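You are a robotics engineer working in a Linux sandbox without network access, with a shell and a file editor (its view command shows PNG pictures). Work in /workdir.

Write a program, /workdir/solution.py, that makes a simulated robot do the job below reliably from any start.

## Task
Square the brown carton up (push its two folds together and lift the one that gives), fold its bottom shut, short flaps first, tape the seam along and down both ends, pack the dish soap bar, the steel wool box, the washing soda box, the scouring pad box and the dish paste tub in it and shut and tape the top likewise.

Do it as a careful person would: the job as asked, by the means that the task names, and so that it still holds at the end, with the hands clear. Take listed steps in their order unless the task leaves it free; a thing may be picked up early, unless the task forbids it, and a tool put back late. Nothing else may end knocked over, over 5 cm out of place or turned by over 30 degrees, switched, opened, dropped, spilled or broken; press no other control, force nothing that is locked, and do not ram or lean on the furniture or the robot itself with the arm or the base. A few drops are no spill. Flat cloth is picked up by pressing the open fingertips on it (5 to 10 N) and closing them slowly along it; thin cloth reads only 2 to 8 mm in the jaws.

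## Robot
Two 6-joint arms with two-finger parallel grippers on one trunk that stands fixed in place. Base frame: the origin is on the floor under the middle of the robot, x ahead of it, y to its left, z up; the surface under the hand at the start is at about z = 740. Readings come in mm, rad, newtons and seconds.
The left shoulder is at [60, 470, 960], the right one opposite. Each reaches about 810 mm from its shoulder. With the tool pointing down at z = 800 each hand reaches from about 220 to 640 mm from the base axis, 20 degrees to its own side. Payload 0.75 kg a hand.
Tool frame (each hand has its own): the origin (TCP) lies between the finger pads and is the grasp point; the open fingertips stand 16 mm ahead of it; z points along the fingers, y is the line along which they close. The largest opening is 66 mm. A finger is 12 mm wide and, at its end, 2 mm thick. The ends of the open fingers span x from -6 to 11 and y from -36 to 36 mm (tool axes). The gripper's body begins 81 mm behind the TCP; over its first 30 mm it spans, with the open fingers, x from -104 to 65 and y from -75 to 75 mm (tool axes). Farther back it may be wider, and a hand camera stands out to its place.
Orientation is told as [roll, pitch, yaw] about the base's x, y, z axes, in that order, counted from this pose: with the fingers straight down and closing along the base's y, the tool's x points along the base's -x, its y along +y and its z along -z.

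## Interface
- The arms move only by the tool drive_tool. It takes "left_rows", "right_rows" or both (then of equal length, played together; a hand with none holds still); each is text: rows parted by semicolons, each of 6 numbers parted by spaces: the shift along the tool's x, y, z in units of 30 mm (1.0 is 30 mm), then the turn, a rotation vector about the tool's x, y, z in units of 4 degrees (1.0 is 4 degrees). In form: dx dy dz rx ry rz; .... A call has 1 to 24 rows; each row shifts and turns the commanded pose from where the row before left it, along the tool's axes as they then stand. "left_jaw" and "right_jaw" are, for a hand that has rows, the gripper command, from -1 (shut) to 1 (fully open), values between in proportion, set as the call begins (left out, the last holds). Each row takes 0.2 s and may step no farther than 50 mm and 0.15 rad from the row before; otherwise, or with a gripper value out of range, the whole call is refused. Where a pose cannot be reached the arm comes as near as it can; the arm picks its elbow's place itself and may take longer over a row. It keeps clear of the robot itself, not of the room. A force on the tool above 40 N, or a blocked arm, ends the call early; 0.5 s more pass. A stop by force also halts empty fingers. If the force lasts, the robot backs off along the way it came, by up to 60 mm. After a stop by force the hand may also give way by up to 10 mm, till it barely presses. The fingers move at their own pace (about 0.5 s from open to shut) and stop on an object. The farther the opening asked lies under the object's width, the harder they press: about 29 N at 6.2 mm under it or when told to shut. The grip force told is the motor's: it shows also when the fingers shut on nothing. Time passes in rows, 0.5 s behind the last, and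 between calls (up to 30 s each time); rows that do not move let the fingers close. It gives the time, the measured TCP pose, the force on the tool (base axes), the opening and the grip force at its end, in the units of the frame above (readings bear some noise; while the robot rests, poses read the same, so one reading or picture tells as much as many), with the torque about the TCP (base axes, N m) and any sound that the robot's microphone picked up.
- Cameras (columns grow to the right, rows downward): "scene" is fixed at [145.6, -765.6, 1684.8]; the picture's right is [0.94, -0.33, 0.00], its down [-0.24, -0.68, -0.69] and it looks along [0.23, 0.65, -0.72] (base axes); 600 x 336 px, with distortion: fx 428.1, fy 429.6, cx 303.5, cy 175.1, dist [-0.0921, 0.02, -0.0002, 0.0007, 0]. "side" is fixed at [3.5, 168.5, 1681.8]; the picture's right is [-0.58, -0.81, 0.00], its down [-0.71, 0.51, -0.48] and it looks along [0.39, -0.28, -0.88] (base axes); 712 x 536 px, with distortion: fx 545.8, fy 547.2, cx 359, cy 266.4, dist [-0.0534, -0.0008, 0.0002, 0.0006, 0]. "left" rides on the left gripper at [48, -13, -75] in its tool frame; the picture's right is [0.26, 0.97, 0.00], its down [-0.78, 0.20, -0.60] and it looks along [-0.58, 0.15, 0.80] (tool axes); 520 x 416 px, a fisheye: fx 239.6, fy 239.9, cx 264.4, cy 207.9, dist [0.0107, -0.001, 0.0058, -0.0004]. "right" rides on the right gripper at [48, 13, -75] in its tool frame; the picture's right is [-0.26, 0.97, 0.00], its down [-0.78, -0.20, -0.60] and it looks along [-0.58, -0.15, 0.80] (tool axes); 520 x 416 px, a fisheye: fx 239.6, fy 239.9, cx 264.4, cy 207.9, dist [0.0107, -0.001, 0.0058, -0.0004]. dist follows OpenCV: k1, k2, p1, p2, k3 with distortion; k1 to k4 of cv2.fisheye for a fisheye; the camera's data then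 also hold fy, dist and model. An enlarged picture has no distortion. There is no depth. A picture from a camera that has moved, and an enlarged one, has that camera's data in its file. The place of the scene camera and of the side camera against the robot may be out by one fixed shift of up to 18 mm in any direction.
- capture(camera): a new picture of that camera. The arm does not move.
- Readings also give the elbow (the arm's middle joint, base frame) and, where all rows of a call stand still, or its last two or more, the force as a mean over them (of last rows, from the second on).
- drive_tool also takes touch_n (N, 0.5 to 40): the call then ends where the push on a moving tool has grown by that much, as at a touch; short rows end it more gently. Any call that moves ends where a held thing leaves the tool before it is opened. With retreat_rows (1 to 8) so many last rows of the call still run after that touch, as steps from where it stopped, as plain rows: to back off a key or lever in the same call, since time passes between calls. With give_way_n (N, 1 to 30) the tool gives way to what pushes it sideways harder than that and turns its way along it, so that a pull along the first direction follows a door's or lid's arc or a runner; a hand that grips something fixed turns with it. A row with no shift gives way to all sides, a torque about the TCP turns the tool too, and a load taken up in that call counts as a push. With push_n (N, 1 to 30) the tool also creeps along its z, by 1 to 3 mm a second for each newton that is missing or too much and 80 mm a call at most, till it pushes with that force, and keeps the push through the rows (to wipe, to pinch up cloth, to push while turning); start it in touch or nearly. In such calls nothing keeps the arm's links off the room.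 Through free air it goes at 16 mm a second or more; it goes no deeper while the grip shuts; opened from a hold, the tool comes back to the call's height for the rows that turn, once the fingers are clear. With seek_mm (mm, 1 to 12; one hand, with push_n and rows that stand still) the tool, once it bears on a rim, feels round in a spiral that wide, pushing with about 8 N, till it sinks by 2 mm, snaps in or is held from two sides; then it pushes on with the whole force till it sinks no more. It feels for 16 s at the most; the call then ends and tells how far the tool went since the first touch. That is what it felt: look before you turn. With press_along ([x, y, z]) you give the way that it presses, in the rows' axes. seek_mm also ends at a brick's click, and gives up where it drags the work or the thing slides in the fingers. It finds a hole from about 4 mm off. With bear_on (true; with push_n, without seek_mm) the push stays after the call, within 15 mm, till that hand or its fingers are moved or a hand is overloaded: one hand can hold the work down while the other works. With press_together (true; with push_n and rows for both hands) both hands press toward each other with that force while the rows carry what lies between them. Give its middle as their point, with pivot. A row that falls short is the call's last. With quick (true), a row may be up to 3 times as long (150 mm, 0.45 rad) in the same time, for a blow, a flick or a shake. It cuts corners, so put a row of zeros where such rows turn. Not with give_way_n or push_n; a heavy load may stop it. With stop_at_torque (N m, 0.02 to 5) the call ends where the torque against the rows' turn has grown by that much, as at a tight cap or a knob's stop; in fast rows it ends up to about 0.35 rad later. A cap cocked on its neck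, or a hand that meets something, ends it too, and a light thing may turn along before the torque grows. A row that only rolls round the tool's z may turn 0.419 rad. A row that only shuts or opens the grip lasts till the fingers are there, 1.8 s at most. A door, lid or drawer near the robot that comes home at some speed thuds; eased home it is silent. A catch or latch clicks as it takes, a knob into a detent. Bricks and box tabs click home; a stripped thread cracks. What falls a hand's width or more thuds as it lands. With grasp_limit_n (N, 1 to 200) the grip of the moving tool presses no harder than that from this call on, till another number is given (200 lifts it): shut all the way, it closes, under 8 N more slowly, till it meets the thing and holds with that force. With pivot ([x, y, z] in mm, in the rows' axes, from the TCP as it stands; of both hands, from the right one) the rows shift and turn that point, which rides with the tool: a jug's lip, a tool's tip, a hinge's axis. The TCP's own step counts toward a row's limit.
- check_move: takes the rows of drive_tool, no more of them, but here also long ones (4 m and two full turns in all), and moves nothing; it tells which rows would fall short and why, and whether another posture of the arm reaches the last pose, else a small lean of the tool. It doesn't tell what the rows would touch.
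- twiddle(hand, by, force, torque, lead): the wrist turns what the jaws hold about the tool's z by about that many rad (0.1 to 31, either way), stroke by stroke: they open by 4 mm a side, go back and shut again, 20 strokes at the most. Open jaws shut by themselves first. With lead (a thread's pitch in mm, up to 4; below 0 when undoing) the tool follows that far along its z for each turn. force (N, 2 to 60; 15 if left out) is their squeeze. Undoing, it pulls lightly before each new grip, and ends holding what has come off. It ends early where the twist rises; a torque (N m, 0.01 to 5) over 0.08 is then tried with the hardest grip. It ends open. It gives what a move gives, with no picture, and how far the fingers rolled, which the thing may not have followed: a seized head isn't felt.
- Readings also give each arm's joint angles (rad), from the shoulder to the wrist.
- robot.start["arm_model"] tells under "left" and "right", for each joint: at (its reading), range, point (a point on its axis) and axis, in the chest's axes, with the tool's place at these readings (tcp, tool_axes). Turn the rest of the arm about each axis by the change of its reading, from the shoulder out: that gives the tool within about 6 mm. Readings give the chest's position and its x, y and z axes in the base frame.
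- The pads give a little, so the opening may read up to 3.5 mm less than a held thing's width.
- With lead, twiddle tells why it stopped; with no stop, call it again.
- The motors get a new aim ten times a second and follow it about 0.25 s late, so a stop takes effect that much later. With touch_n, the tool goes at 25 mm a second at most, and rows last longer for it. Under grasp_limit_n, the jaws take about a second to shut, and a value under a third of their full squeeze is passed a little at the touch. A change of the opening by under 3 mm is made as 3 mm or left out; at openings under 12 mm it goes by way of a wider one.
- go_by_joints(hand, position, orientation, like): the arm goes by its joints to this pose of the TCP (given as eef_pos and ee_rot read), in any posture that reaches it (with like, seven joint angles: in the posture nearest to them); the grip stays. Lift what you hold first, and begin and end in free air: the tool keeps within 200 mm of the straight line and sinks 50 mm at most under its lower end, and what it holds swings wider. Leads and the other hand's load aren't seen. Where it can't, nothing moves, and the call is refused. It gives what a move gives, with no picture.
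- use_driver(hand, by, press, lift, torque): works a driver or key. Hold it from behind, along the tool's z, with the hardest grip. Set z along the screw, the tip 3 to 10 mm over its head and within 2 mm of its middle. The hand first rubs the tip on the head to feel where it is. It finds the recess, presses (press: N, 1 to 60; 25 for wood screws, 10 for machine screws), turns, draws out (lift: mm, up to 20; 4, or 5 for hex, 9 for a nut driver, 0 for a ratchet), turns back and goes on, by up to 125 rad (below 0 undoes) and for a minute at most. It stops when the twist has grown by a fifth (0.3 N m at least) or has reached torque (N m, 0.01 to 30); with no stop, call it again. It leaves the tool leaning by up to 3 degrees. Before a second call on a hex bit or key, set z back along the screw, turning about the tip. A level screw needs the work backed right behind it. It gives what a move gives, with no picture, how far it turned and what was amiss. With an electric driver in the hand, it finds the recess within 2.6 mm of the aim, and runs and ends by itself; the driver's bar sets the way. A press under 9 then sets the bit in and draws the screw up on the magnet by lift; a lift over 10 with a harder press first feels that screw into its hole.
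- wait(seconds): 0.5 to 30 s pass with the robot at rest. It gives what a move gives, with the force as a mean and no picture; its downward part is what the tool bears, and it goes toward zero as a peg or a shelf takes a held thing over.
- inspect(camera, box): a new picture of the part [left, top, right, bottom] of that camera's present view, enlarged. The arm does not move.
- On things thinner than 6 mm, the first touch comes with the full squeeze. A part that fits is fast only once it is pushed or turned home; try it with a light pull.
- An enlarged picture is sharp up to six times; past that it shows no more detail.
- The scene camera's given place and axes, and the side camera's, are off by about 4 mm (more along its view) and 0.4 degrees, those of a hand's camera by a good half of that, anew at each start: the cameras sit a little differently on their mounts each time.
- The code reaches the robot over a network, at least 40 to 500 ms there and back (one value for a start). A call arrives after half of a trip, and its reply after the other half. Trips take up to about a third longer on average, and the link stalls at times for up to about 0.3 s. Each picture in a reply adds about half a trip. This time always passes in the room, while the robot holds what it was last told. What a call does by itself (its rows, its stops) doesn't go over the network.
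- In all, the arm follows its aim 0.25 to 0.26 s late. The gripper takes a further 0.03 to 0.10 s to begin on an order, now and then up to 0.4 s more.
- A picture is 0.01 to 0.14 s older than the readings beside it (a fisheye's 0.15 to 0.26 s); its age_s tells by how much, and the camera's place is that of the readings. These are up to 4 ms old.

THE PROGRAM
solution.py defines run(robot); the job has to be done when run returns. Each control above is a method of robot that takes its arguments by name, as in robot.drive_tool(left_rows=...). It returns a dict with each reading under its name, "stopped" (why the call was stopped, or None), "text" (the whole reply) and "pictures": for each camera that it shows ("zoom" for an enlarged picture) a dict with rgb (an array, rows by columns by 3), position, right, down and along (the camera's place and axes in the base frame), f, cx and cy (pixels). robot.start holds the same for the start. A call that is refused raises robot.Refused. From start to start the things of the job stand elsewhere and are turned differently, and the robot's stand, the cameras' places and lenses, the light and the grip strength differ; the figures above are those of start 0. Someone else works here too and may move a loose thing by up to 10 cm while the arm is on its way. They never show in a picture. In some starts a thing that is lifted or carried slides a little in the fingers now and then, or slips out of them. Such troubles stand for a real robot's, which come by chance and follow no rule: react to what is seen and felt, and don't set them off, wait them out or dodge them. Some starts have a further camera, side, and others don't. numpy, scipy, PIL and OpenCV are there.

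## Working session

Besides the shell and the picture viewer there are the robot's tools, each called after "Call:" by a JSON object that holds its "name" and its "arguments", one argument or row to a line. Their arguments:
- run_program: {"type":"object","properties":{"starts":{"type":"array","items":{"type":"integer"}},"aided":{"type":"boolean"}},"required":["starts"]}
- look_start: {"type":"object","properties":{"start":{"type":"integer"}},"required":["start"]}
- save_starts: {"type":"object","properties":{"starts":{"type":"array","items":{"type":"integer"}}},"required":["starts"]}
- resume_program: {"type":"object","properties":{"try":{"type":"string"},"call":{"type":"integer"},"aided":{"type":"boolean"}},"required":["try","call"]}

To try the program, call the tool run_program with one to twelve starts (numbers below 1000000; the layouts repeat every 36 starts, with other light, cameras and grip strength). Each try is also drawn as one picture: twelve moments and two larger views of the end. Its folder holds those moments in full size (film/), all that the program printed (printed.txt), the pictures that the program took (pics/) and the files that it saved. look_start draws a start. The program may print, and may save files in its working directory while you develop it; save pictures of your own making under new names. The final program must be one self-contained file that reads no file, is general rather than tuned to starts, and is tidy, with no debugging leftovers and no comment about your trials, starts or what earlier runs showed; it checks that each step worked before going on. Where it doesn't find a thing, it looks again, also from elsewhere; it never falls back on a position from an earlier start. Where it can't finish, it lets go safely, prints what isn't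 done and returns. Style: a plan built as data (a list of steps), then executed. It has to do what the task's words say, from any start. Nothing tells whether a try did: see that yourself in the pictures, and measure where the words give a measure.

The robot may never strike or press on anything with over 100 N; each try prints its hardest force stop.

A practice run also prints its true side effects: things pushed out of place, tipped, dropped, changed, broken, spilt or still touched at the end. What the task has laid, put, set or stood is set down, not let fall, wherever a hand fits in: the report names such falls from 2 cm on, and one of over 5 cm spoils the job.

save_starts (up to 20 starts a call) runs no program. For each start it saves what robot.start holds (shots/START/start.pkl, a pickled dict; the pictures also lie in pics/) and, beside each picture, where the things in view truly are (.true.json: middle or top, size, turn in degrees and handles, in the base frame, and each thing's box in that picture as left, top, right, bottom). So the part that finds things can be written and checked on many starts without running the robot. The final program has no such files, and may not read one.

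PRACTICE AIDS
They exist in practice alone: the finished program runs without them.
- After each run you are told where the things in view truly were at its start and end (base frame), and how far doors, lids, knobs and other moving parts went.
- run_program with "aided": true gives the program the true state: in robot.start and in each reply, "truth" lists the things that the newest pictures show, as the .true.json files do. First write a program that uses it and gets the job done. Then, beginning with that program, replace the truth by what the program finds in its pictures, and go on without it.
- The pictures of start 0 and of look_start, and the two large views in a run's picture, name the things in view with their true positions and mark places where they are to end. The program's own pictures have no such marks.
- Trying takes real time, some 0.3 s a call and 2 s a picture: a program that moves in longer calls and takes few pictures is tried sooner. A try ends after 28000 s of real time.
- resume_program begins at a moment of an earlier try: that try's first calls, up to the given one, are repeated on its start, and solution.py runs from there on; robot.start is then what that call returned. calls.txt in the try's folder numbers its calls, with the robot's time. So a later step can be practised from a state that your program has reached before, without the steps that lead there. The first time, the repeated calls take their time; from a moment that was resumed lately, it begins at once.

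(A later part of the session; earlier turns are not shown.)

```bash
cd /workdir && ls && cat lib.py && cat dev.py
```

```text
__pycache__
ba.py
ba17.pkl
ba2.py
ba20.pkl
camerr.py
dev.py
fr.py
fr2.py
kp.py
lay.py
lib.py
mont.py
pics
reach.py
runs
shots
solution.py
st.py
start0
tb.py
v
import numpy as np, cv2, pickle, os
from scipy.spatial.transform import Rotation as Rot
np.set_printoptions(precision=1, suppress=True, linewidth=170)
R0=np.diag([-1.,1.,-1.])
A=lambda *v: np.array(v,float)
def unit(v): v=np.asarray(v,float); return v/np.linalg.norm(v)
def rv(v): return Rot.from_rotvec(v).as_matrix()
def logR(R): return Rot.from_matrix(R).as_rotvec()
def Rz(d): return rv([0,0,np.radians(d)])
def Ry(d): return rv([0,np.radians(d),0])
def Rx(d): return rv([np.radians(d),0,0])
def rpy(r): return Rot.from_euler('xyz',r).as_matrix()@R0
def torpy(R): return Rot.from_matrix(R@R0).as_euler('xyz')
def frame(z,y):
    z=unit(z); y=np.asarray(y,float); y=unit(y-z*(y@z)); return np.c_[np.cross(y,z),y,z]
def framex(z,x):
    z=unit(z); x=np.asarray(x,float); x=unit(x-z*(x@z)); return np.c_[x,np.cross(z,x),z]
class Kin:
    def __init__(s,start,h):
        m=start['arm_model'][h]; k=[0,1,3,4,5,6]
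        s.at=np.array(m['at'])[k]; s.rng=np.array(m['range'])[k]
        s.pt=np.array(m['point'])[k]+A(0,0,960); s.ax=np.array([unit(a) for a in np.array(m['axis'])[k]])
        s.p=np.array(m['tcp'])+A(0,0,960); u,_,vt=np.linalg.svd(np.array(m['tool_axes']).T); s.R=u@vt
    def fk(s,q,jac=False):
        R=np.eye(3); t=np.zeros(3); P=[];X=[]
        for i in range(6):
            P.append(R@s.pt[i]+t); X.append(R@s.ax[i])
            Q=cv2.Rodrigues(s.ax[i]*(q[i]-s.at[i]))[0]
            t=R@(s.pt[i]-Q@s.pt[i])+t; R=R@Q
        p=R@s.p+t; R=R@s.R
        if not jac: return p,R
        P=np.array(P);X=np.array(X)
        return p,R,np.r_[np.cross(X,p-P).T,X.T],P
    def ik(s,p,R,q0,n=40):
        q=np.array(q0,float); W=A(1,1,1,200,200,200)
        for _ in range(n):
            pp,RR,J,_=s.fk(q,True)
            e=np.r_[p-pp,cv2.Rodrigues(R@RR.T)[0].ravel()]*W
            if np.abs(e).max()<0.05: break
            J=J*W[:,None]
            d=np.linalg.solve(J.T@J+100*np.eye(6),J.T@e)
            d*=min(1,0.3/np.abs(d).max())
            q=np.clip(q+d,s.rng[:,0],s.rng[:,1])
        return q,np.linalg.norm(e)
LAG=A(2.5,8.,7.,1.,4.,2.)/1000
KP=A(150,200,350,55,150,20)
CAL20={'left':np.radians([.9,.5,-.5,-2.2,-.3,3.4]),'right':np.radians([.3,.1,0,-.5,-.3,.2])}
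class Bot:
    def __init__(s,robot,cal=None):
        s.r=robot; s.last=robot.start; s.n=0; s.truth=None
        if 'arm_model' not in robot.start: return
        H=('left','right')
        s.kin={h:Kin(robot.start,h) for h in H}; s.cams=dict(robot.start['pictures'])
        s.dq=cal or {h:np.zeros(6) for h in H}
        s.cmd={h:s.read(h) for h in H}; s.qa={h:s.q(h) for h in H}; s.aim={h:s.pose(h) for h in H}
        s.dirn={h:np.zeros(6) for h in H}; s.trim={h:np.zeros(6) for h in H}
    def read(s,h): return np.array(s.last[h+'_eef_pos']),rpy(s.last[h+'_ee_rot'])
    def q(s,h):
        q=np.array(s.last[h+'_joint angles'])[[0,1,3,4,5,6]]
        return s.kin[h].ik(*s.read(h),q,2)[0]+s.dq[h]
    def pose(s,h): return s.kin[h].fk(s.q(h))
    def F(s,h): return np.array(s.last[h+'_force'])
    def M(s,h): return np.array(s.last[h+'_moment'])
    def w(s,h): return s.last[h+'_grip_width']
    def call(s,name,**k):
        r=getattr(s.r,name)(**k); s.n+=1
        if 'left_eef_pos' in r: s.last=r
        ex=[l for l in r['text'].split('\n') if not l.startswith(('t:','left_','right_','chest','left joints','right joints','truth','stops so far')) and 'of its own' not in l and l!='taken' and l.strip()]
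        if ex: print(f'  [{s.n}]',' | '.join(ex).replace('the force on the tool changed by as much as was asked','touch').split('; the commanded' if not getattr(s,'verbose',0) else '@@')[0][:600])
        return r
    def report(s,tag='',hs=('left','right')):
        for h in hs:
            p,R=s.pose(h); c,C=s.aim[h]
            print(f"#{s.n} {tag} {h[0]} p{p} dp{p-c} dr{np.degrees(logR(R@C.T))} F{s.F(h)} w{s.w(h)} g{s.last[h+'_grasp_force']}")
    def command(s,h,q,dirn,Wr=np.zeros(6)):
        _,_,J,P=s.kin[h].fk(q,True); ff=J.T@(Wr*A(1e-3,1e-3,1e-3,1,1,1))/KP; load=np.hypot(*(P[4]-P[1])[:2])/62
        lag=LAG+A(0,1.3e-3*load,0,0,0,0); sag=A(0,1.8e-3*load-4.9e-3,0,0,0,0)
        return s.kin[h].fk(q-s.dq[h]+lag*dirn-sag+s.trim[h]+ff)
    def path(s,left=None,right=None,step=30,ang=6,hold=0,jaws={},comp=True,**kw):
        W={h:w for h,w in(('left',left),('right',right)) if w}
        cur={h:s.aim[h] for h in W}; seq={h:[] for h in W}
        if not hasattr(s,'wr'): s.wr={h:np.zeros(6) for h in('left','right')}
        wq={h:[] for h in W}; cw=dict(s.wr)
        for i in range(max(len(w) for w in W.values())):
            tg={h:W[h][min(i,len(W[h])-1)] for h in W}
            tw={h:np.r_[tuple(t[2:])+(np.zeros(6),)][:6] for h,t in tg.items()}
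            tg={h:(np.array(t[0],float),cur[h][1] if t[1] is None else t[1]) for h,t in tg.items()}
            n=1
            for h in W:
                n=max(n,int(np.ceil(np.linalg.norm(tg[h][0]-cur[h][0])/step-1e-6)),int(np.ceil(np.degrees(np.linalg.norm(logR(cur[h][1].T@tg[h][1])))/ang-1e-6)))
            for h in W: n=max(n,int(np.linalg.norm((tw[h]-cw[h])[:3])/4))
            for h in W:
                wq[h]+=[cw[h]+(tw[h]-cw[h])*k/n for k in range(1,n+1)]; cw[h]=tw[h]
                (p0,Ra),(p1,Rb)=cur[h],tg[h]; v=logR(Ra.T@Rb)
                seq[h]+=[(p0+(p1-p0)*k/n,Ra@rv(v*k/n)) for k in range(1,n+1)]
                cur[h]=tg[h]
        for h in W: seq[h]+=[seq[h][-1]]*hold; wq[h]+=[wq[h][-1]]*hold
        s.wr=cw
        S={}
        for h in W:
            q=s.qa[h]; d=s.dirn[h]; m=9; worst=0; dq=0; S[h]=[]; far=0
            for (p1,R1),Wr in zip(seq[h],wq[h]):
                q1,e=s.kin[h].ik(p1,R1,q); dq=max(dq,np.abs(q1-q).max()); m=min(m,abs(q1[4])); worst=max(worst,e); far=max(far,np.linalg.norm(p1-200*R1[:,2]-s.kin[h].pt[1]))
                if comp: d=np.clip(d+(q1-q)/0.005,-1,1)
                q=q1; S[h].append(((p1,R1),q,d,s.command(h,q,d,Wr)))
            if m<0.15 or worst>1 or dq>0.5 or far>585: print(f'far {far:.0f}',f'IKWARN #{s.n+1} {h} minq5 {m:.2f} err {worst:.0f} dq {dq:.2f} q',np.round(q,2).tolist())
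        return s.play(S,jaws,**kw)
    def play(s,S,jaws={},**kw):
        N=len(next(iter(S.values()))); nc=-(-N//24); sz=-(-N//nc)
        for a in range(0,N,sz):
            k=dict(kw); c0=dict(s.cmd)
            for h in S:
                p,R=s.cmd[h]; rows=[]
                for _,_,_,(p1,R1) in S[h][a:a+sz]:
                    d=R.T@(p1-p); w=logR(R.T@R1); d*=min(1,49/(np.linalg.norm(d)+1e-9)); w*=min(1,0.148/(np.linalg.norm(w)+1e-9))
                    rows.append(' '.join(f'{x:.5f}' for x in np.r_[d/30,np.degrees(w)/4])); p,R=p+R@d,R@rv(w)
                k[h+'_rows']=';'.join(rows); s.cmd[h]=(p,R)
                if h in jaws: k[h+'_jaw']=float(np.clip(jaws[h]/33-1,-1,1))
            r=s.call('drive_tool',**k)
            if r['stopped'] or 'out of reach' in r['text']:
                for h in S:
                    pts=[c0[h]]+[x[3] for x in S[h][a:a+sz]]; p=s.read(h)[0]; best=None
                    for i,((pa,Ra),(pb,Rb)) in enumerate(zip(pts,pts[1:])):
                        d=pb-pa; t=np.clip((p-pa)@d/max(d@d,1e-6),0,1); c=pa+t*d; e=np.linalg.norm(c-p)
                        if best is None or e<best[0]: best=(e,c,Ra@rv(t*logR(Ra.T@Rb)),i)
                    s.cmd[h]=s.read(h) if 'now the measured one' in r['text'] else best[1:3]; s.qa[h]=s.q(h); s.aim[h]=(s.pose(h)[0],S[h][a+best[3]][0][1]); s.dirn[h]=S[h][a+best[3]][2]*0
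                if 'now the measured one' in r['text']:
                    for h in('left','right'): s.cmd[h]=s.read(h); s.qa[h]=s.q(h); s.aim[h]=s.pose(h); s.dirn[h]=np.zeros(6)
                s.report('stop',list(S))
                return False
            for h in S: s.aim[h],s.qa[h],s.dirn[h],_=S[h][min(a+sz,N)-1]
            if 'push_n' in kw or 'give_way_n' in kw:
                for h in S: s.cmd[h]=s.read(h); s.qa[h]=s.q(h); s.aim[h]=s.pose(h); s.dirn[h]=np.zeros(6)
        return True
    def settle(s,*hs,tol=1.5,n=3):
        for _ in range(n):
            S={}
            for h in hs:
                if np.linalg.norm(s.pose(h)[0]-s.aim[h][0])<tol: continue
                e=s.qa[h]-s.q(h); d=s.dirn[h].copy(); big=abs(e)>0.0015
                same=big&(np.sign(e)*d>0.5); s.trim[h]=s.trim[h]+e*same+e*big*~same*0.5; d[big]=np.sign(e[big])
                S[h]=[(s.aim[h],s.qa[h],d,s.command(h,s.qa[h],d,getattr(s,'wr',{h:np.zeros(6)})[h]))]*2
            if not S: break
            s.play(S)
    def go(s,h,p,R=None,jaw=None,F=None,**kw):
        return s.path(**{h:[(p,R,getattr(s,'wr',{h:np.zeros(6)})[h] if F is None else F)]},jaws={} if jaw is None else {h:jaw},**kw)
    def rel(s,h,d,**kw): return s.go(h,s.aim[h][0]+np.array(d,float),**kw)
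    def jaw(s,h,w,**kw): return s.go(h,s.aim[h][0],jaw=w,hold=2,**kw)
    def joints(s,h,p,R,like=None):
        q,e=s.kin[h].ik(A(*p),R,s.qa[h] if like is None else like,100); pc,Rc=s.command(h,q,np.zeros(6))
        s.call('go_by_joints',hand=h,position=pc.tolist(),orientation=torpy(Rc).tolist(),like=np.insert(q,2,0).tolist())
        s.cmd[h]=(pc,Rc); s.aim[h]=(A(*p),R); s.qa[h]=q; s.dirn[h]=np.zeros(6)
    def pic(s,cam,name=None):
        r=s.call('capture',camera=cam); p=r['pictures'][cam]; s.save(p,name or cam); s.truth=r.get('truth'); return p
    def zoom(s,cam,box,name=None):
        r=s.call('inspect',camera=cam,box=[int(x) for x in box]); p=r['pictures']['zoom']; s.save(p,name or 'z'+cam); s.truth=r.get('truth'); return p
    def zoomat(s,cam,P,size,name=None):
        c=s.cams[cam] if cam in('scene','side') else None
        uv=project(c,np.array([P]))[0]; d=(np.array(P)-c['position'])@c['along']; H,W=c['rgb'].shape[:2]
        w=min(W,max(size*c['f']/d,W/6)); h=w*H/W
        x=np.clip(uv[0]-w/2,0,W-w); y=np.clip(uv[1]-h/2,0,H-h)
        return s.zoom(cam,[x,y,x+w,y+h],name)
    def save(s,p,name):
        cv2.imwrite(f'{s.n:03d}_{name}.png',p['rgb'][:,:,::-1])
        pickle.dump(({k:v for k,v in p.items() if k!='rgb'},{k:v for k,v in s.last.items() if k!='pictures'}),open(f'{s.n:03d}_{name}.pkl','wb'))
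    def dump(s):
        pickle.dump({k:v for k,v in s.__dict__.items() if k!='r'},open(f'state_{s.n}.pkl','wb'))
    def load(s,f):
        d=pickle.load(open(f,'rb')); s.__dict__.update(d)
    def T(s,name):
        for t in s.last.get('truth') or []:
            if t['name']==name: return t
    def angles(s):
        T=s.truth or []; nm=lambda n:''.join({'left':'L','right':'R','front':'F','back':'K','top':'t','bottom':'b','wall':'w','flap':''}[w] for w in n.split()[2:])
        print('   ',' '.join(f"{nm(t['name'])}={t['now']:.0f}" for t in sorted(T,key=lambda t:t['name'][-6:]+t['name']) if 'now' in t), *[f"{t['name'].split()[-1]}{t['centre']} yaw{t.get('yaw')} tilt{t.get('tilt')}" for t in T if t['name'] in('brown carton','red tape gun')])
def project(c,P):
    X=(np.asarray(P,float)-c['position'])@np.c_[c['right'],c['down'],c['along']]
    d=c.get('dist'); fy=c.get('fy',c['f'])
    if c.get('model')=='fisheye':
        r=np.hypot(X[...,0],X[...,1])+1e-9; t=np.arctan2(r,X[...,2]); t2=t*t
        k=t*(1+t2*(d[0]+t2*(d[1]+t2*(d[2]+t2*d[3]))))/r; x,y=X[...,0]*k,X[...,1]*k
    else:
        x,y=X[...,0]/X[...,2],X[...,1]/X[...,2]
        if d is not None:
            r2=x*x+y*y; k=1+r2*(d[0]+r2*(d[1]+r2*d[4]))
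            x,y=x*k+2*d[2]*x*y+d[3]*(r2+2*x*x),y*k+d[2]*(r2+2*y*y)+2*d[3]*x*y
    return np.stack([c['f']*x+c['cx'],fy*y+c['cy']],-1)
def rays(c,uv):
    uv=np.asarray(uv,float); x=(uv[...,0]-c['cx'])/c['f']; y=(uv[...,1]-c['cy'])/c.get('fy',c['f']); d=c.get('dist')
    if c.get('model')=='fisheye':
        r=np.hypot(x,y)+1e-9; t=r.copy()
        for _ in range(8): t2=t*t; t=r/(1+t2*(d[0]+t2*(d[1]+t2*(d[2]+t2*d[3]))))
        X=np.stack([x/r*np.sin(t),y/r*np.sin(t),np.cos(t)],-1)
    else:
        if d is not None:
            x0,y0=x,y
            for _ in range(8):
                r2=x*x+y*y; k=1+r2*(d[0]+r2*(d[1]+r2*d[4]))
                x,y=(x0-2*d[2]*x*y-d[3]*(r2+2*x*x))/k,(y0-d[2]*(r2+2*y*y)-2*d[3]*x*y)/k
        X=np.stack([x,y,np.ones_like(x)],-1); X=X/np.linalg.norm(X,axis=-1,keepdims=True)
    return X@np.c_[c['right'],c['down'],c['along']].T
def onplane(c,uv,z):
    d=rays(c,uv); return c['position']+d*((z-c['position'][2])/d[...,2])[...,None]
def topview(c,z,x0=200,x1=950,y0=-450,y1=400,res=1.5):
    xs=np.arange(x1,x0,-res); ys=np.arange(y1,y0,-res); Y,X=np.meshgrid(ys,xs)
    uv=project(c,np.stack([X,Y,np.full_like(X,z)],-1)).astype(np.float32)
    return cv2.remap(c['rgb'],uv[...,0],uv[...,1],cv2.INTER_CUBIC)
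def loadpic(f):
    f=f.rsplit('.',1)[0]; c,last=pickle.load(open(f+'.pkl','rb')); c['rgb']=cv2.imread(f+'.png')[:,:,::-1].copy(); c['last']=last; return c

def tip(P,R,y=0):
    return (np.asarray(P,float)-R@A(3,y,16),R)

sn=lambda a:np.sin(np.radians(a)); cs=lambda a:np.cos(np.radians(a))
def TT(b,cam='side'):
    r=b.call('capture',camera=cam); b.truth=r.get('truth'); return {t['name'].replace('brown carton ',''):t for t in b.truth}
from lib import *
Z=A(0,0,1)
def az(a): return A(cs(a),sn(a),0)
def tipat(P,R,n):
    return (A(*P)-R@A(3,0,16)-n*6*abs(R[:,0]@n),R)
def tp(b,h): p,R=b.pose(h); return p+R@A(3,0,16)
def see(b,C=(420,0,850),size=560,tag='',hs=('left','right')):
    b.zoomat('side',A(*C),size); print(f'#{b.n}',tag,*[f'{h[0]}{tp(b,h)} F{b.F(h)}' for h in hs],end=''); b.angles()
def resume(robot,f):
    b=Bot(robot,CAL20); b.load(f); b.last=robot.start if 'left_eef_pos' in robot.start else b.last; return b
def boxpose(b):
    T={t['name'].replace('brown carton ',''):t for t in b.truth}
    for t in b.truth:
        if t['name']=='brown carton inside': return A(*t['top'][:2],0),t['yaw']
    f=T['brown carton']; return f
def T_(psi,phi): return frame(az(psi)*cs(phi)-Z*sn(phi),az(psi+90))
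def gunpose(P,d,lean,al,u):
    U=cs(lean)*Z+sn(lean)*d; V=sn(lean)*Z-cs(lean)*d; W=np.cross(V,U)
    return P+u*U+35.5*V,frame(-cs(al)*U-sn(al)*W,V)
def guninfo(b):
    g=[t for t in b.truth if t['name']=='red tape gun']
    if not g: print('no gun'); return
    p,R=b.pose('right'); d=R.T@(A(*g[0]['centre'])-p); al=np.degrees(np.arctan2(-d[0],d[2])); u=142+np.hypot(d[0],d[2])
    print(f'   gun al {al:.1f} u {u:.0f} dv {d[1]-16:.1f} tilt {g[0]["tilt"]} w {b.w("right")} g {b.last["right_grasp_force"]}'); return al,u
```

```bash
cd /workdir && cat solution.py && echo ------- && cat runs/035_start20/solution.py && ls runs/035_start20 && tail -30 runs/035_start20/printed.txt
```

```text
import sys; sys.path.insert(0,'/workdir')
from dev import *
def run(robot):
    b=resume(robot,'/workdir/runs/038_start20/state_131.pkl'); V=(400,0,900)
    c=A(396,-20,912); d=az(135); n=np.cross(Z,d); RL=T_(-110,35); RR=T_(45,55)
    def hand(s,th,r,off,f=0):
        R=RR if s>0 else RL; m=s*n*cs(th)+Z*sn(th); e=-s*n*sn(th)+Z*cs(th)
        return *tipat(c-25*d+s*71.75*n+r*e+(off+2)*m,R,-m),-f*m
    b.path(left=[hand(-1,0,-15,10),hand(-1,0,-15,0),hand(-1,0,-15,0,5)],right=[hand(1,0,52,10),hand(1,0,52,0),hand(1,0,52,0,5)],step=10); see(b,V,450)
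    b.path(left=[hand(-1,0,-15,0,5*cs(t)) for t in(15,30,45,60,75,90)],right=[hand(1,t,52,0,5) for t in(15,30,45,60,75,90)],step=10,hold=1); see(b,V,450)
    b.path(right=[hand(1,90,52,0,16)]); b.path(left=[hand(-1,0,-15,12),hand(-1,0,52,12),hand(-1,0,52,0)],step=15); see(b,V,450)
    b.path(left=[hand(-1,t,52,0,5) for t in(15,30,45,60,75,90)],step=10,hold=1); see(b,V,450)
    b.path(right=[hand(1,90,35,2,0),hand(1,90,35,0,16)],step=10)
    L=lambda s,t,z,f=0:(*tipat(c-s*d-t*n+(z+3.5)*Z,RL,-Z),-f*Z)
    b.path(left=[L(30,15,4),L(42,-10,4),L(42,-10,0,14)],step=8,hold=1); see(b,V,450)
    b.path(right=[hand(1,90,35,10),(A(330,-120,990),RR)],step=15); see(b,V,450)
    print([t for t in b.truth if 'inside' in t['name']])
    b.path(right=[(A(400,-250,1020),T_(60,50)),(A(620,-220,900),T_(60,45)),(A(677,-135,815),T_(60,45))],jaws={'right':66})
    b.go('right',[677,-135,779],step=10); R=T_(65,48)
    b.go('right',[590,-125,779],R,step=10); b.go('right',[612,-125,779],R,step=10); b.go('right',[620,-108,768],R,step=10); b.settle('right')
    b.jaw('right',0)
    def sg(): b.zoomat('side',b.pose('right')[0]-A(0,0,120),450); guninfo(b)
    G=A(0,0,5)
    b.path(right=[([615,-125,880],T_(62,48),G),([590,-170,1020],T_(50,45),G),([520,-240,1070],T_(45,38),G)],step=10,ang=3,hold=3); sg()
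    b.jaw('right',0,grasp_limit_n=14); b.rel('right',[0,0,0],hold=5)
    b.jaw('right',0,grasp_limit_n=200); sg(); b.report(); b.angles()
    b.dump()
-------
import sys; sys.path.insert(0,'/workdir')
from dev import *
def run(robot):
    b=resume(robot,'/workdir/runs/034_start20/state_114.pkl'); V=(400,0,900)
    b.path(left=[(A(390,150,1010),Rx(-25)@R0),(A(330,280,1030),R0)],right=[(A(390,-140,1010),Rx(25)@R0)])
    def pin(C,psi,z):
        d=az(psi); n=np.cross(Z,d); return (A(*C,z)+71.75*n,framex(-Z+0.25*d,-d))
    b.path(right=[pin((390,6),90,1015)],jaws={'right':30},ang=8); b.path(right=[pin((390,6),90,964)],step=15); b.settle('right'); b.jaw('right',0)
    b.path(right=[pin(A(390,6)+f*A(5,-6),90+60*f,965) for f in np.linspace(0.1,1,10)],hold=1); b.settle('right')
    b.jaw('right',30); b.rel('right',[0,0,55]); see(b,V,450)
    c=A(395,0,912); d=az(150); n=np.cross(Z,d)
    def hands(th,r,off,lean):
        out={}
        for h,s in(('left',-1),('right',1)):
            R=framex(-Z*cs(lean)-s*n*sn(lean),n if s>0 else d); m=s*n*cs(th)+Z*sn(th); e=-s*n*sn(th)+Z*cs(th)
            out[h]=tipat(c+s*71.75*n+r*e+(off+2)*m,R,-m)
        return out
    def seq(L,**k):
        H=[hands(*l) for l in L]; return b.path(left=[h['left'] for h in H],right=[h['right'] for h in H],**k)
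    seq([(0,105,30,30)],jaws={'left':0,'right':0},ang=8); seq([(0,40,20,30)]); b.settle('left','right'); see(b,V,450)
    seq([(t,40,-4,30) for t in(0,15,30)],step=10,hold=1); see(b,V,450)
    seq([(t,40,-4,30) for t in(45,60)],step=10,hold=1); see(b,V,450)
    seq([(t,40,o,30) for t,o in((75,-6),(90,-10))],step=10,hold=1); see(b,V,450)
    seq([(90,40,-20,30)],step=10,hold=1); see(b,V,450)
    b.call('wait',seconds=12); see(b,V,450)
    b.dump()
    seq([(t,40,4,30) for t in(90,70,50,30)],step=10,hold=1); see(b,V,450)
    b.dump()
    print([t for t in b.truth if 'inside' in t['name']])
126_zside.pkl
126_zside.png
131_zside.pkl
131_zside.png
133_zside.pkl
133_zside.png
135_zside.pkl
135_zside.png
137_zside.pkl
137_zside.png
139_zside.pkl
139_zside.png
141_zside.pkl
141_zside.png
143_zside.pkl
143_zside.png
calls.txt
film
film.png
pics
printed.txt
solution.py
state_141.pkl
state_143.pkl
#126  l[ 325.9  283.9 1014.8] F[ 3.2 -2.3 -0.7] r[ 356.8  -61.5 1007.5] F[-7.7 -8.4 -3.2]    Kw=93 Kb=0 Fb=-0 Lb=88 Rb=87 Ft=0 Lt=-0 Lw=87 Rw=87 carton[358.0, -61.0, 861.0] yaw-30.0 tilt90
#131  l[441.7  81.3 951.5] F[-5.7  4.2 -3. ] r[345.2 -85.7 950.8] F[-1.2  0.4 -4.7]    Kw=93 Kb=0 Fb=-0 Lb=88 Rb=87 Kt=1 Ft=0 Lw=87 Rw=87 carton[358.0, -61.0, 861.0] yaw-30.0 tilt90
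#133  l[434.2  56.  950.5] F[3.9 8.6 6.3] r[368.7 -48.4 947.7] F[ -8.3 -12.8   0.9]    Kw=93 Kb=16 Fb=25 Lb=88 Rb=88 Kt=0 Ft=1 Lw=87 Rw=87 carton[363.0, -60.0, 861.0] yaw-31.0 tilt90
#135  l[425.1  40.2 937.7] F[6.6 3.3 8.3] r[377.9 -33.4 932. ] F[ -7.3 -10.8   3.7]    Kw=93 Kb=49 Fb=58 Lb=89 Rb=88 Kt=-0 Ft=2 Lw=87 Rw=87 carton[362.0, -61.0, 861.0] yaw-31.0 tilt90
#137  l[419.4  32.  914.9] F[6.3 0.9 8.8] r[381.7 -26.9 914.9] F[-3.  -5.3  7.9]    Kw=93 Kb=90 Fb=90 Lb=90 Rb=90 Kt=1 Ft=0 Lw=87 Rw=87 carton[363.0, -59.0, 861.0] yaw-31.0 tilt90
#139  l[420.5  33.2 914. ] F[ 7.9  5.1 21.1] r[383.1 -25.4 914.3] F[-3.  -5.  21.3]    Kw=93 Kb=90 Fb=90 Lb=90 Rb=90 Kt=2 Ft=-1 Lw=87 Rw=87 carton[364.0, -58.0, 861.0] yaw-31.0 tilt90
#141  l[420.4  33.1 914.1] F[ 4.5  5.9 17.8] r[383.  -25.4 914.4] F[-2.3 -4.6 17.6]    Kw=93 Kb=90 Fb=90 Lb=90 Rb=90 Kt=2 Ft=-1 Lw=87 Rw=87 carton[364.0, -58.0, 861.0] yaw-31.0 tilt90
#143  l[423.   49.5 947.6] F[ 1.9 -2.9 -3.1] r[365.  -50.6 947.1] F[ 5.4  8.  -1.6]    Kw=92 Kb=53 Fb=53 Lb=89 Rb=89 Kt=0 Ft=1 Lw=88 Rw=88 carton[362.0, -59.0, 861.0] yaw-31.0 tilt90
[{'name': 'brown carton inside', 'top': [399.0, 2.0, 906.0], 'size': [188.0, 128.0], 'yaw': -31.0}]
```

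View /workdir/runs/035_start20/film.png

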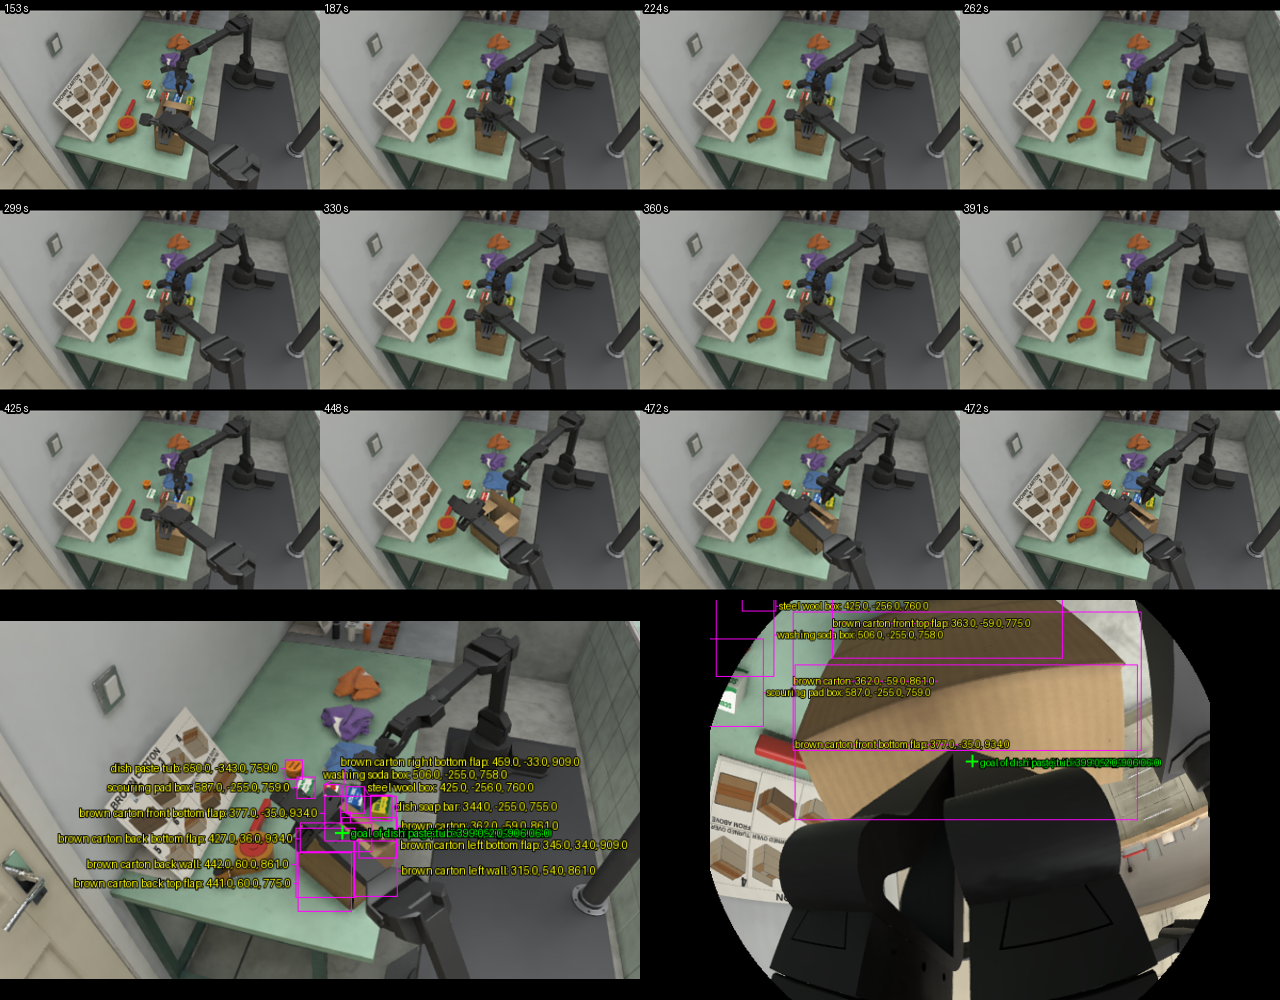

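```bash
cd /workdir && cat reach.py && cat shots/20/pics/000_side.true.json | head -c 6000
```

```text
from dev import *
st=pickle.load(open('shots/20/start.pkl','rb')); K={h:Kin(st,h) for h in('left','right')}
def gunpose(P,d,lean,al,u):
    U=cs(lean)*Z+sn(lean)*d; V=sn(lean)*Z-cs(lean)*d; W=np.cross(V,U)
    return P+u*U+35.5*V,frame(-cs(al)*U-sn(al)*W,V)
def path(C,psi,top,l0=10,l1=50):
    d=az(psi); c=A(*C,top)
    W=[(-116,-50,l0),(-116,0,l0),(-104,12,l0),(0,12,15),(104,12,40),(116,0,l1),(116,-55,l1),(116,-55,30)]
    out=[]
    for a,b in zip(W,W[1:]):
        for f in np.linspace(0,1,8):
            s,z,l=A(*a)*(1-f)+A(*b)*f; out.append((c+s*d+z*Z,l))
    return d,out
if __name__=='__main__':
  k=K['right']
  for C in((420,-80),(400,0),(370,70)):
   for top in(912,841):
    for u in(236,190):
     for al in(-50,-62,-75):
      o=[]
      for psi in(-75,-60,-45,-30):
        d,W=path(C,psi,top); q=A(1,0,1.5,0,.5,0); Q=[];far=0;E=0
        for P,l in W:
            p,R=gunpose(P,d,l,al,u); q,e=k.ik(p,R,q,100); Q.append(q); far=max(far,np.linalg.norm(p-200*R[:,2]-k.pt[1])); E=max(E,e)
        Q=np.array(Q); o.append(f'{psi}: {far:.0f} q5>{abs(Q[:,4]).min():.2f} q4[{Q[:,3].min():.1f},{Q[:,3].max():.1f}]'+('!' if E>1 else ' '))
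      print(C,top,u,al,' | '.join(o))
{"time_s": 0.0, "things": [{"name": "brown carton", "centre": [441.0, 70.0, 742.0], "size": [200.0, 101.0, 4.0], "yaw": -90.0, "tilt": 0, "foot_top_z": [740.0, 743.0], "box": [395, 351, 517, 426]}, {"name": "dish soap bar", "centre": [344.0, -255.0, 755.0], "size": [80.0, 50.0, 30.0], "yaw": -88.0, "tilt": 0, "foot_top_z": [740.0, 770.0], "box": [356, 202, 402, 244]}, {"name": "brown carton inside", "top": [396.0, 70.0, 813.0], "size": [188.0, 128.0], "yaw": -90.0}, {"name": "steel wool box", "centre": [425.0, -255.0, 760.0], "size": [75.0, 50.0, 40.0], "yaw": -92.0, "tilt": 0, "foot_top_z": [740.0, 780.0], "box": [319, 211, 362, 257]}, {"name": "washing soda box", "centre": [506.0, -255.0, 758.0], "size": [70.0, 45.0, 36.0], "yaw": -89.0, "tilt": 0, "foot_top_z": [740.0, 776.0], "box": [280, 227, 321, 271]}, {"name": "scouring pad box", "centre": [587.0, -255.0, 759.0], "size": [80.0, 50.0, 38.0], "yaw": -91.0, "tilt": 0, "foot_top_z": [740.0, 778.0], "box": [234, 239, 281, 289]}, {"name": "dish paste tub", "centre": [650.0, -343.0, 759.0], "size": [57.0, 57.0, 38.0], "yaw": -104.0, "tilt": 0, "foot_top_z": [740.0, 778.0], "box": [187, 230, 221, 266]}, {"name": "brown carton left wall", "centre": [441.0, 100.0, 748.0], "moves": "turns", "axis": [-1.0, 0.0, 0.0], "pivot": [441.0, 30.0, 749.0], "now": 2.0, "shut_open": [90.0, 0.0], "box": [400, 326, 515, 422]}, {"name": "brown carton left bottom flap", "centre": [359.0, 100.0, 748.0], "handles": [[331.0, 78.0, 749.0]], "moves": "turns", "axis": [0.0, -1.0, 0.03], "pivot": [394.0, 100.0, 748.0], "now": 0.0, "shut_open": [90.0, 0.0], "box": [453, 310, 551, 390]}, {"name": "folded blue t-shirt", "centre": [461.0, -424.0, 770.0], "size": [180.0, 199.0, 20.0], "yaw": -89.0, "tilt": 0, "foot_top_z":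 [760.0, 781.0], "box": [228, 161, 340, 226]}, {"name": "brown carton front bottom flap", "centre": [355.0, 70.0, 742.0], "handles": [[327.0, 102.0, 742.0]], "moves": "turns", "axis": [0.0, 1.0, 0.0], "pivot": [390.0, 70.0, 742.0], "now": 0.0, "shut_open": [90.0, 0.0], "box": [453, 309, 552, 390]}, {"name": "folded cream t-shirt", "centre": [467.0, -419.0, 750.0], "size": [180.0, 199.0, 20.0], "yaw": -91.0, "tilt": 0, "foot_top_z": [737.0, 762.0], "box": [228, 197, 338, 238]}, {"name": "brown carton left top flap", "centre": [523.0, 100.0, 748.0], "handles": [[551.0, 100.0, 748.0]], "moves": "turns", "axis": [0.0, 1.0, -0.03], "pivot": [488.0, 100.0, 748.0], "now": 0.0, "shut_open": [90.0, 0.0], "box": [359, 352, 459, 445]}, {"name": "brown carton front top flap", "centre": [527.0, 70.0, 742.0], "handles": [[555.0, 70.0, 742.0]], "moves": "turns", "axis": [0.0, -1.0, 0.0], "pivot": [492.0, 70.0, 742.0], "now": 0.0, "shut_open": [90.0, 0.0], "box": [336, 348, 457, 448]}, {"name": "brown carton back wall", "centre": [441.0, -70.0, 751.0], "moves": "turns", "axis": [-1.0, 0.0, 0.0], "pivot": [441.0, -170.0, 749.0], "now": 178.0, "shut_open": [90.0, 0.0], "box": [330, 255, 454, 353]}, {"name": "brown carton back bottom flap", "centre": [355.0, -70.0, 751.0], "handles": [[327.0, -102.0, 751.0]], "moves": "turns", "axis": [0.0, -1.0, 0.0], "pivot": [390.0, -70.0, 751.0], "now": 0.0, "shut_open": [90.0, 0.0], "box": [383, 244, 488, 324]}]}
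```

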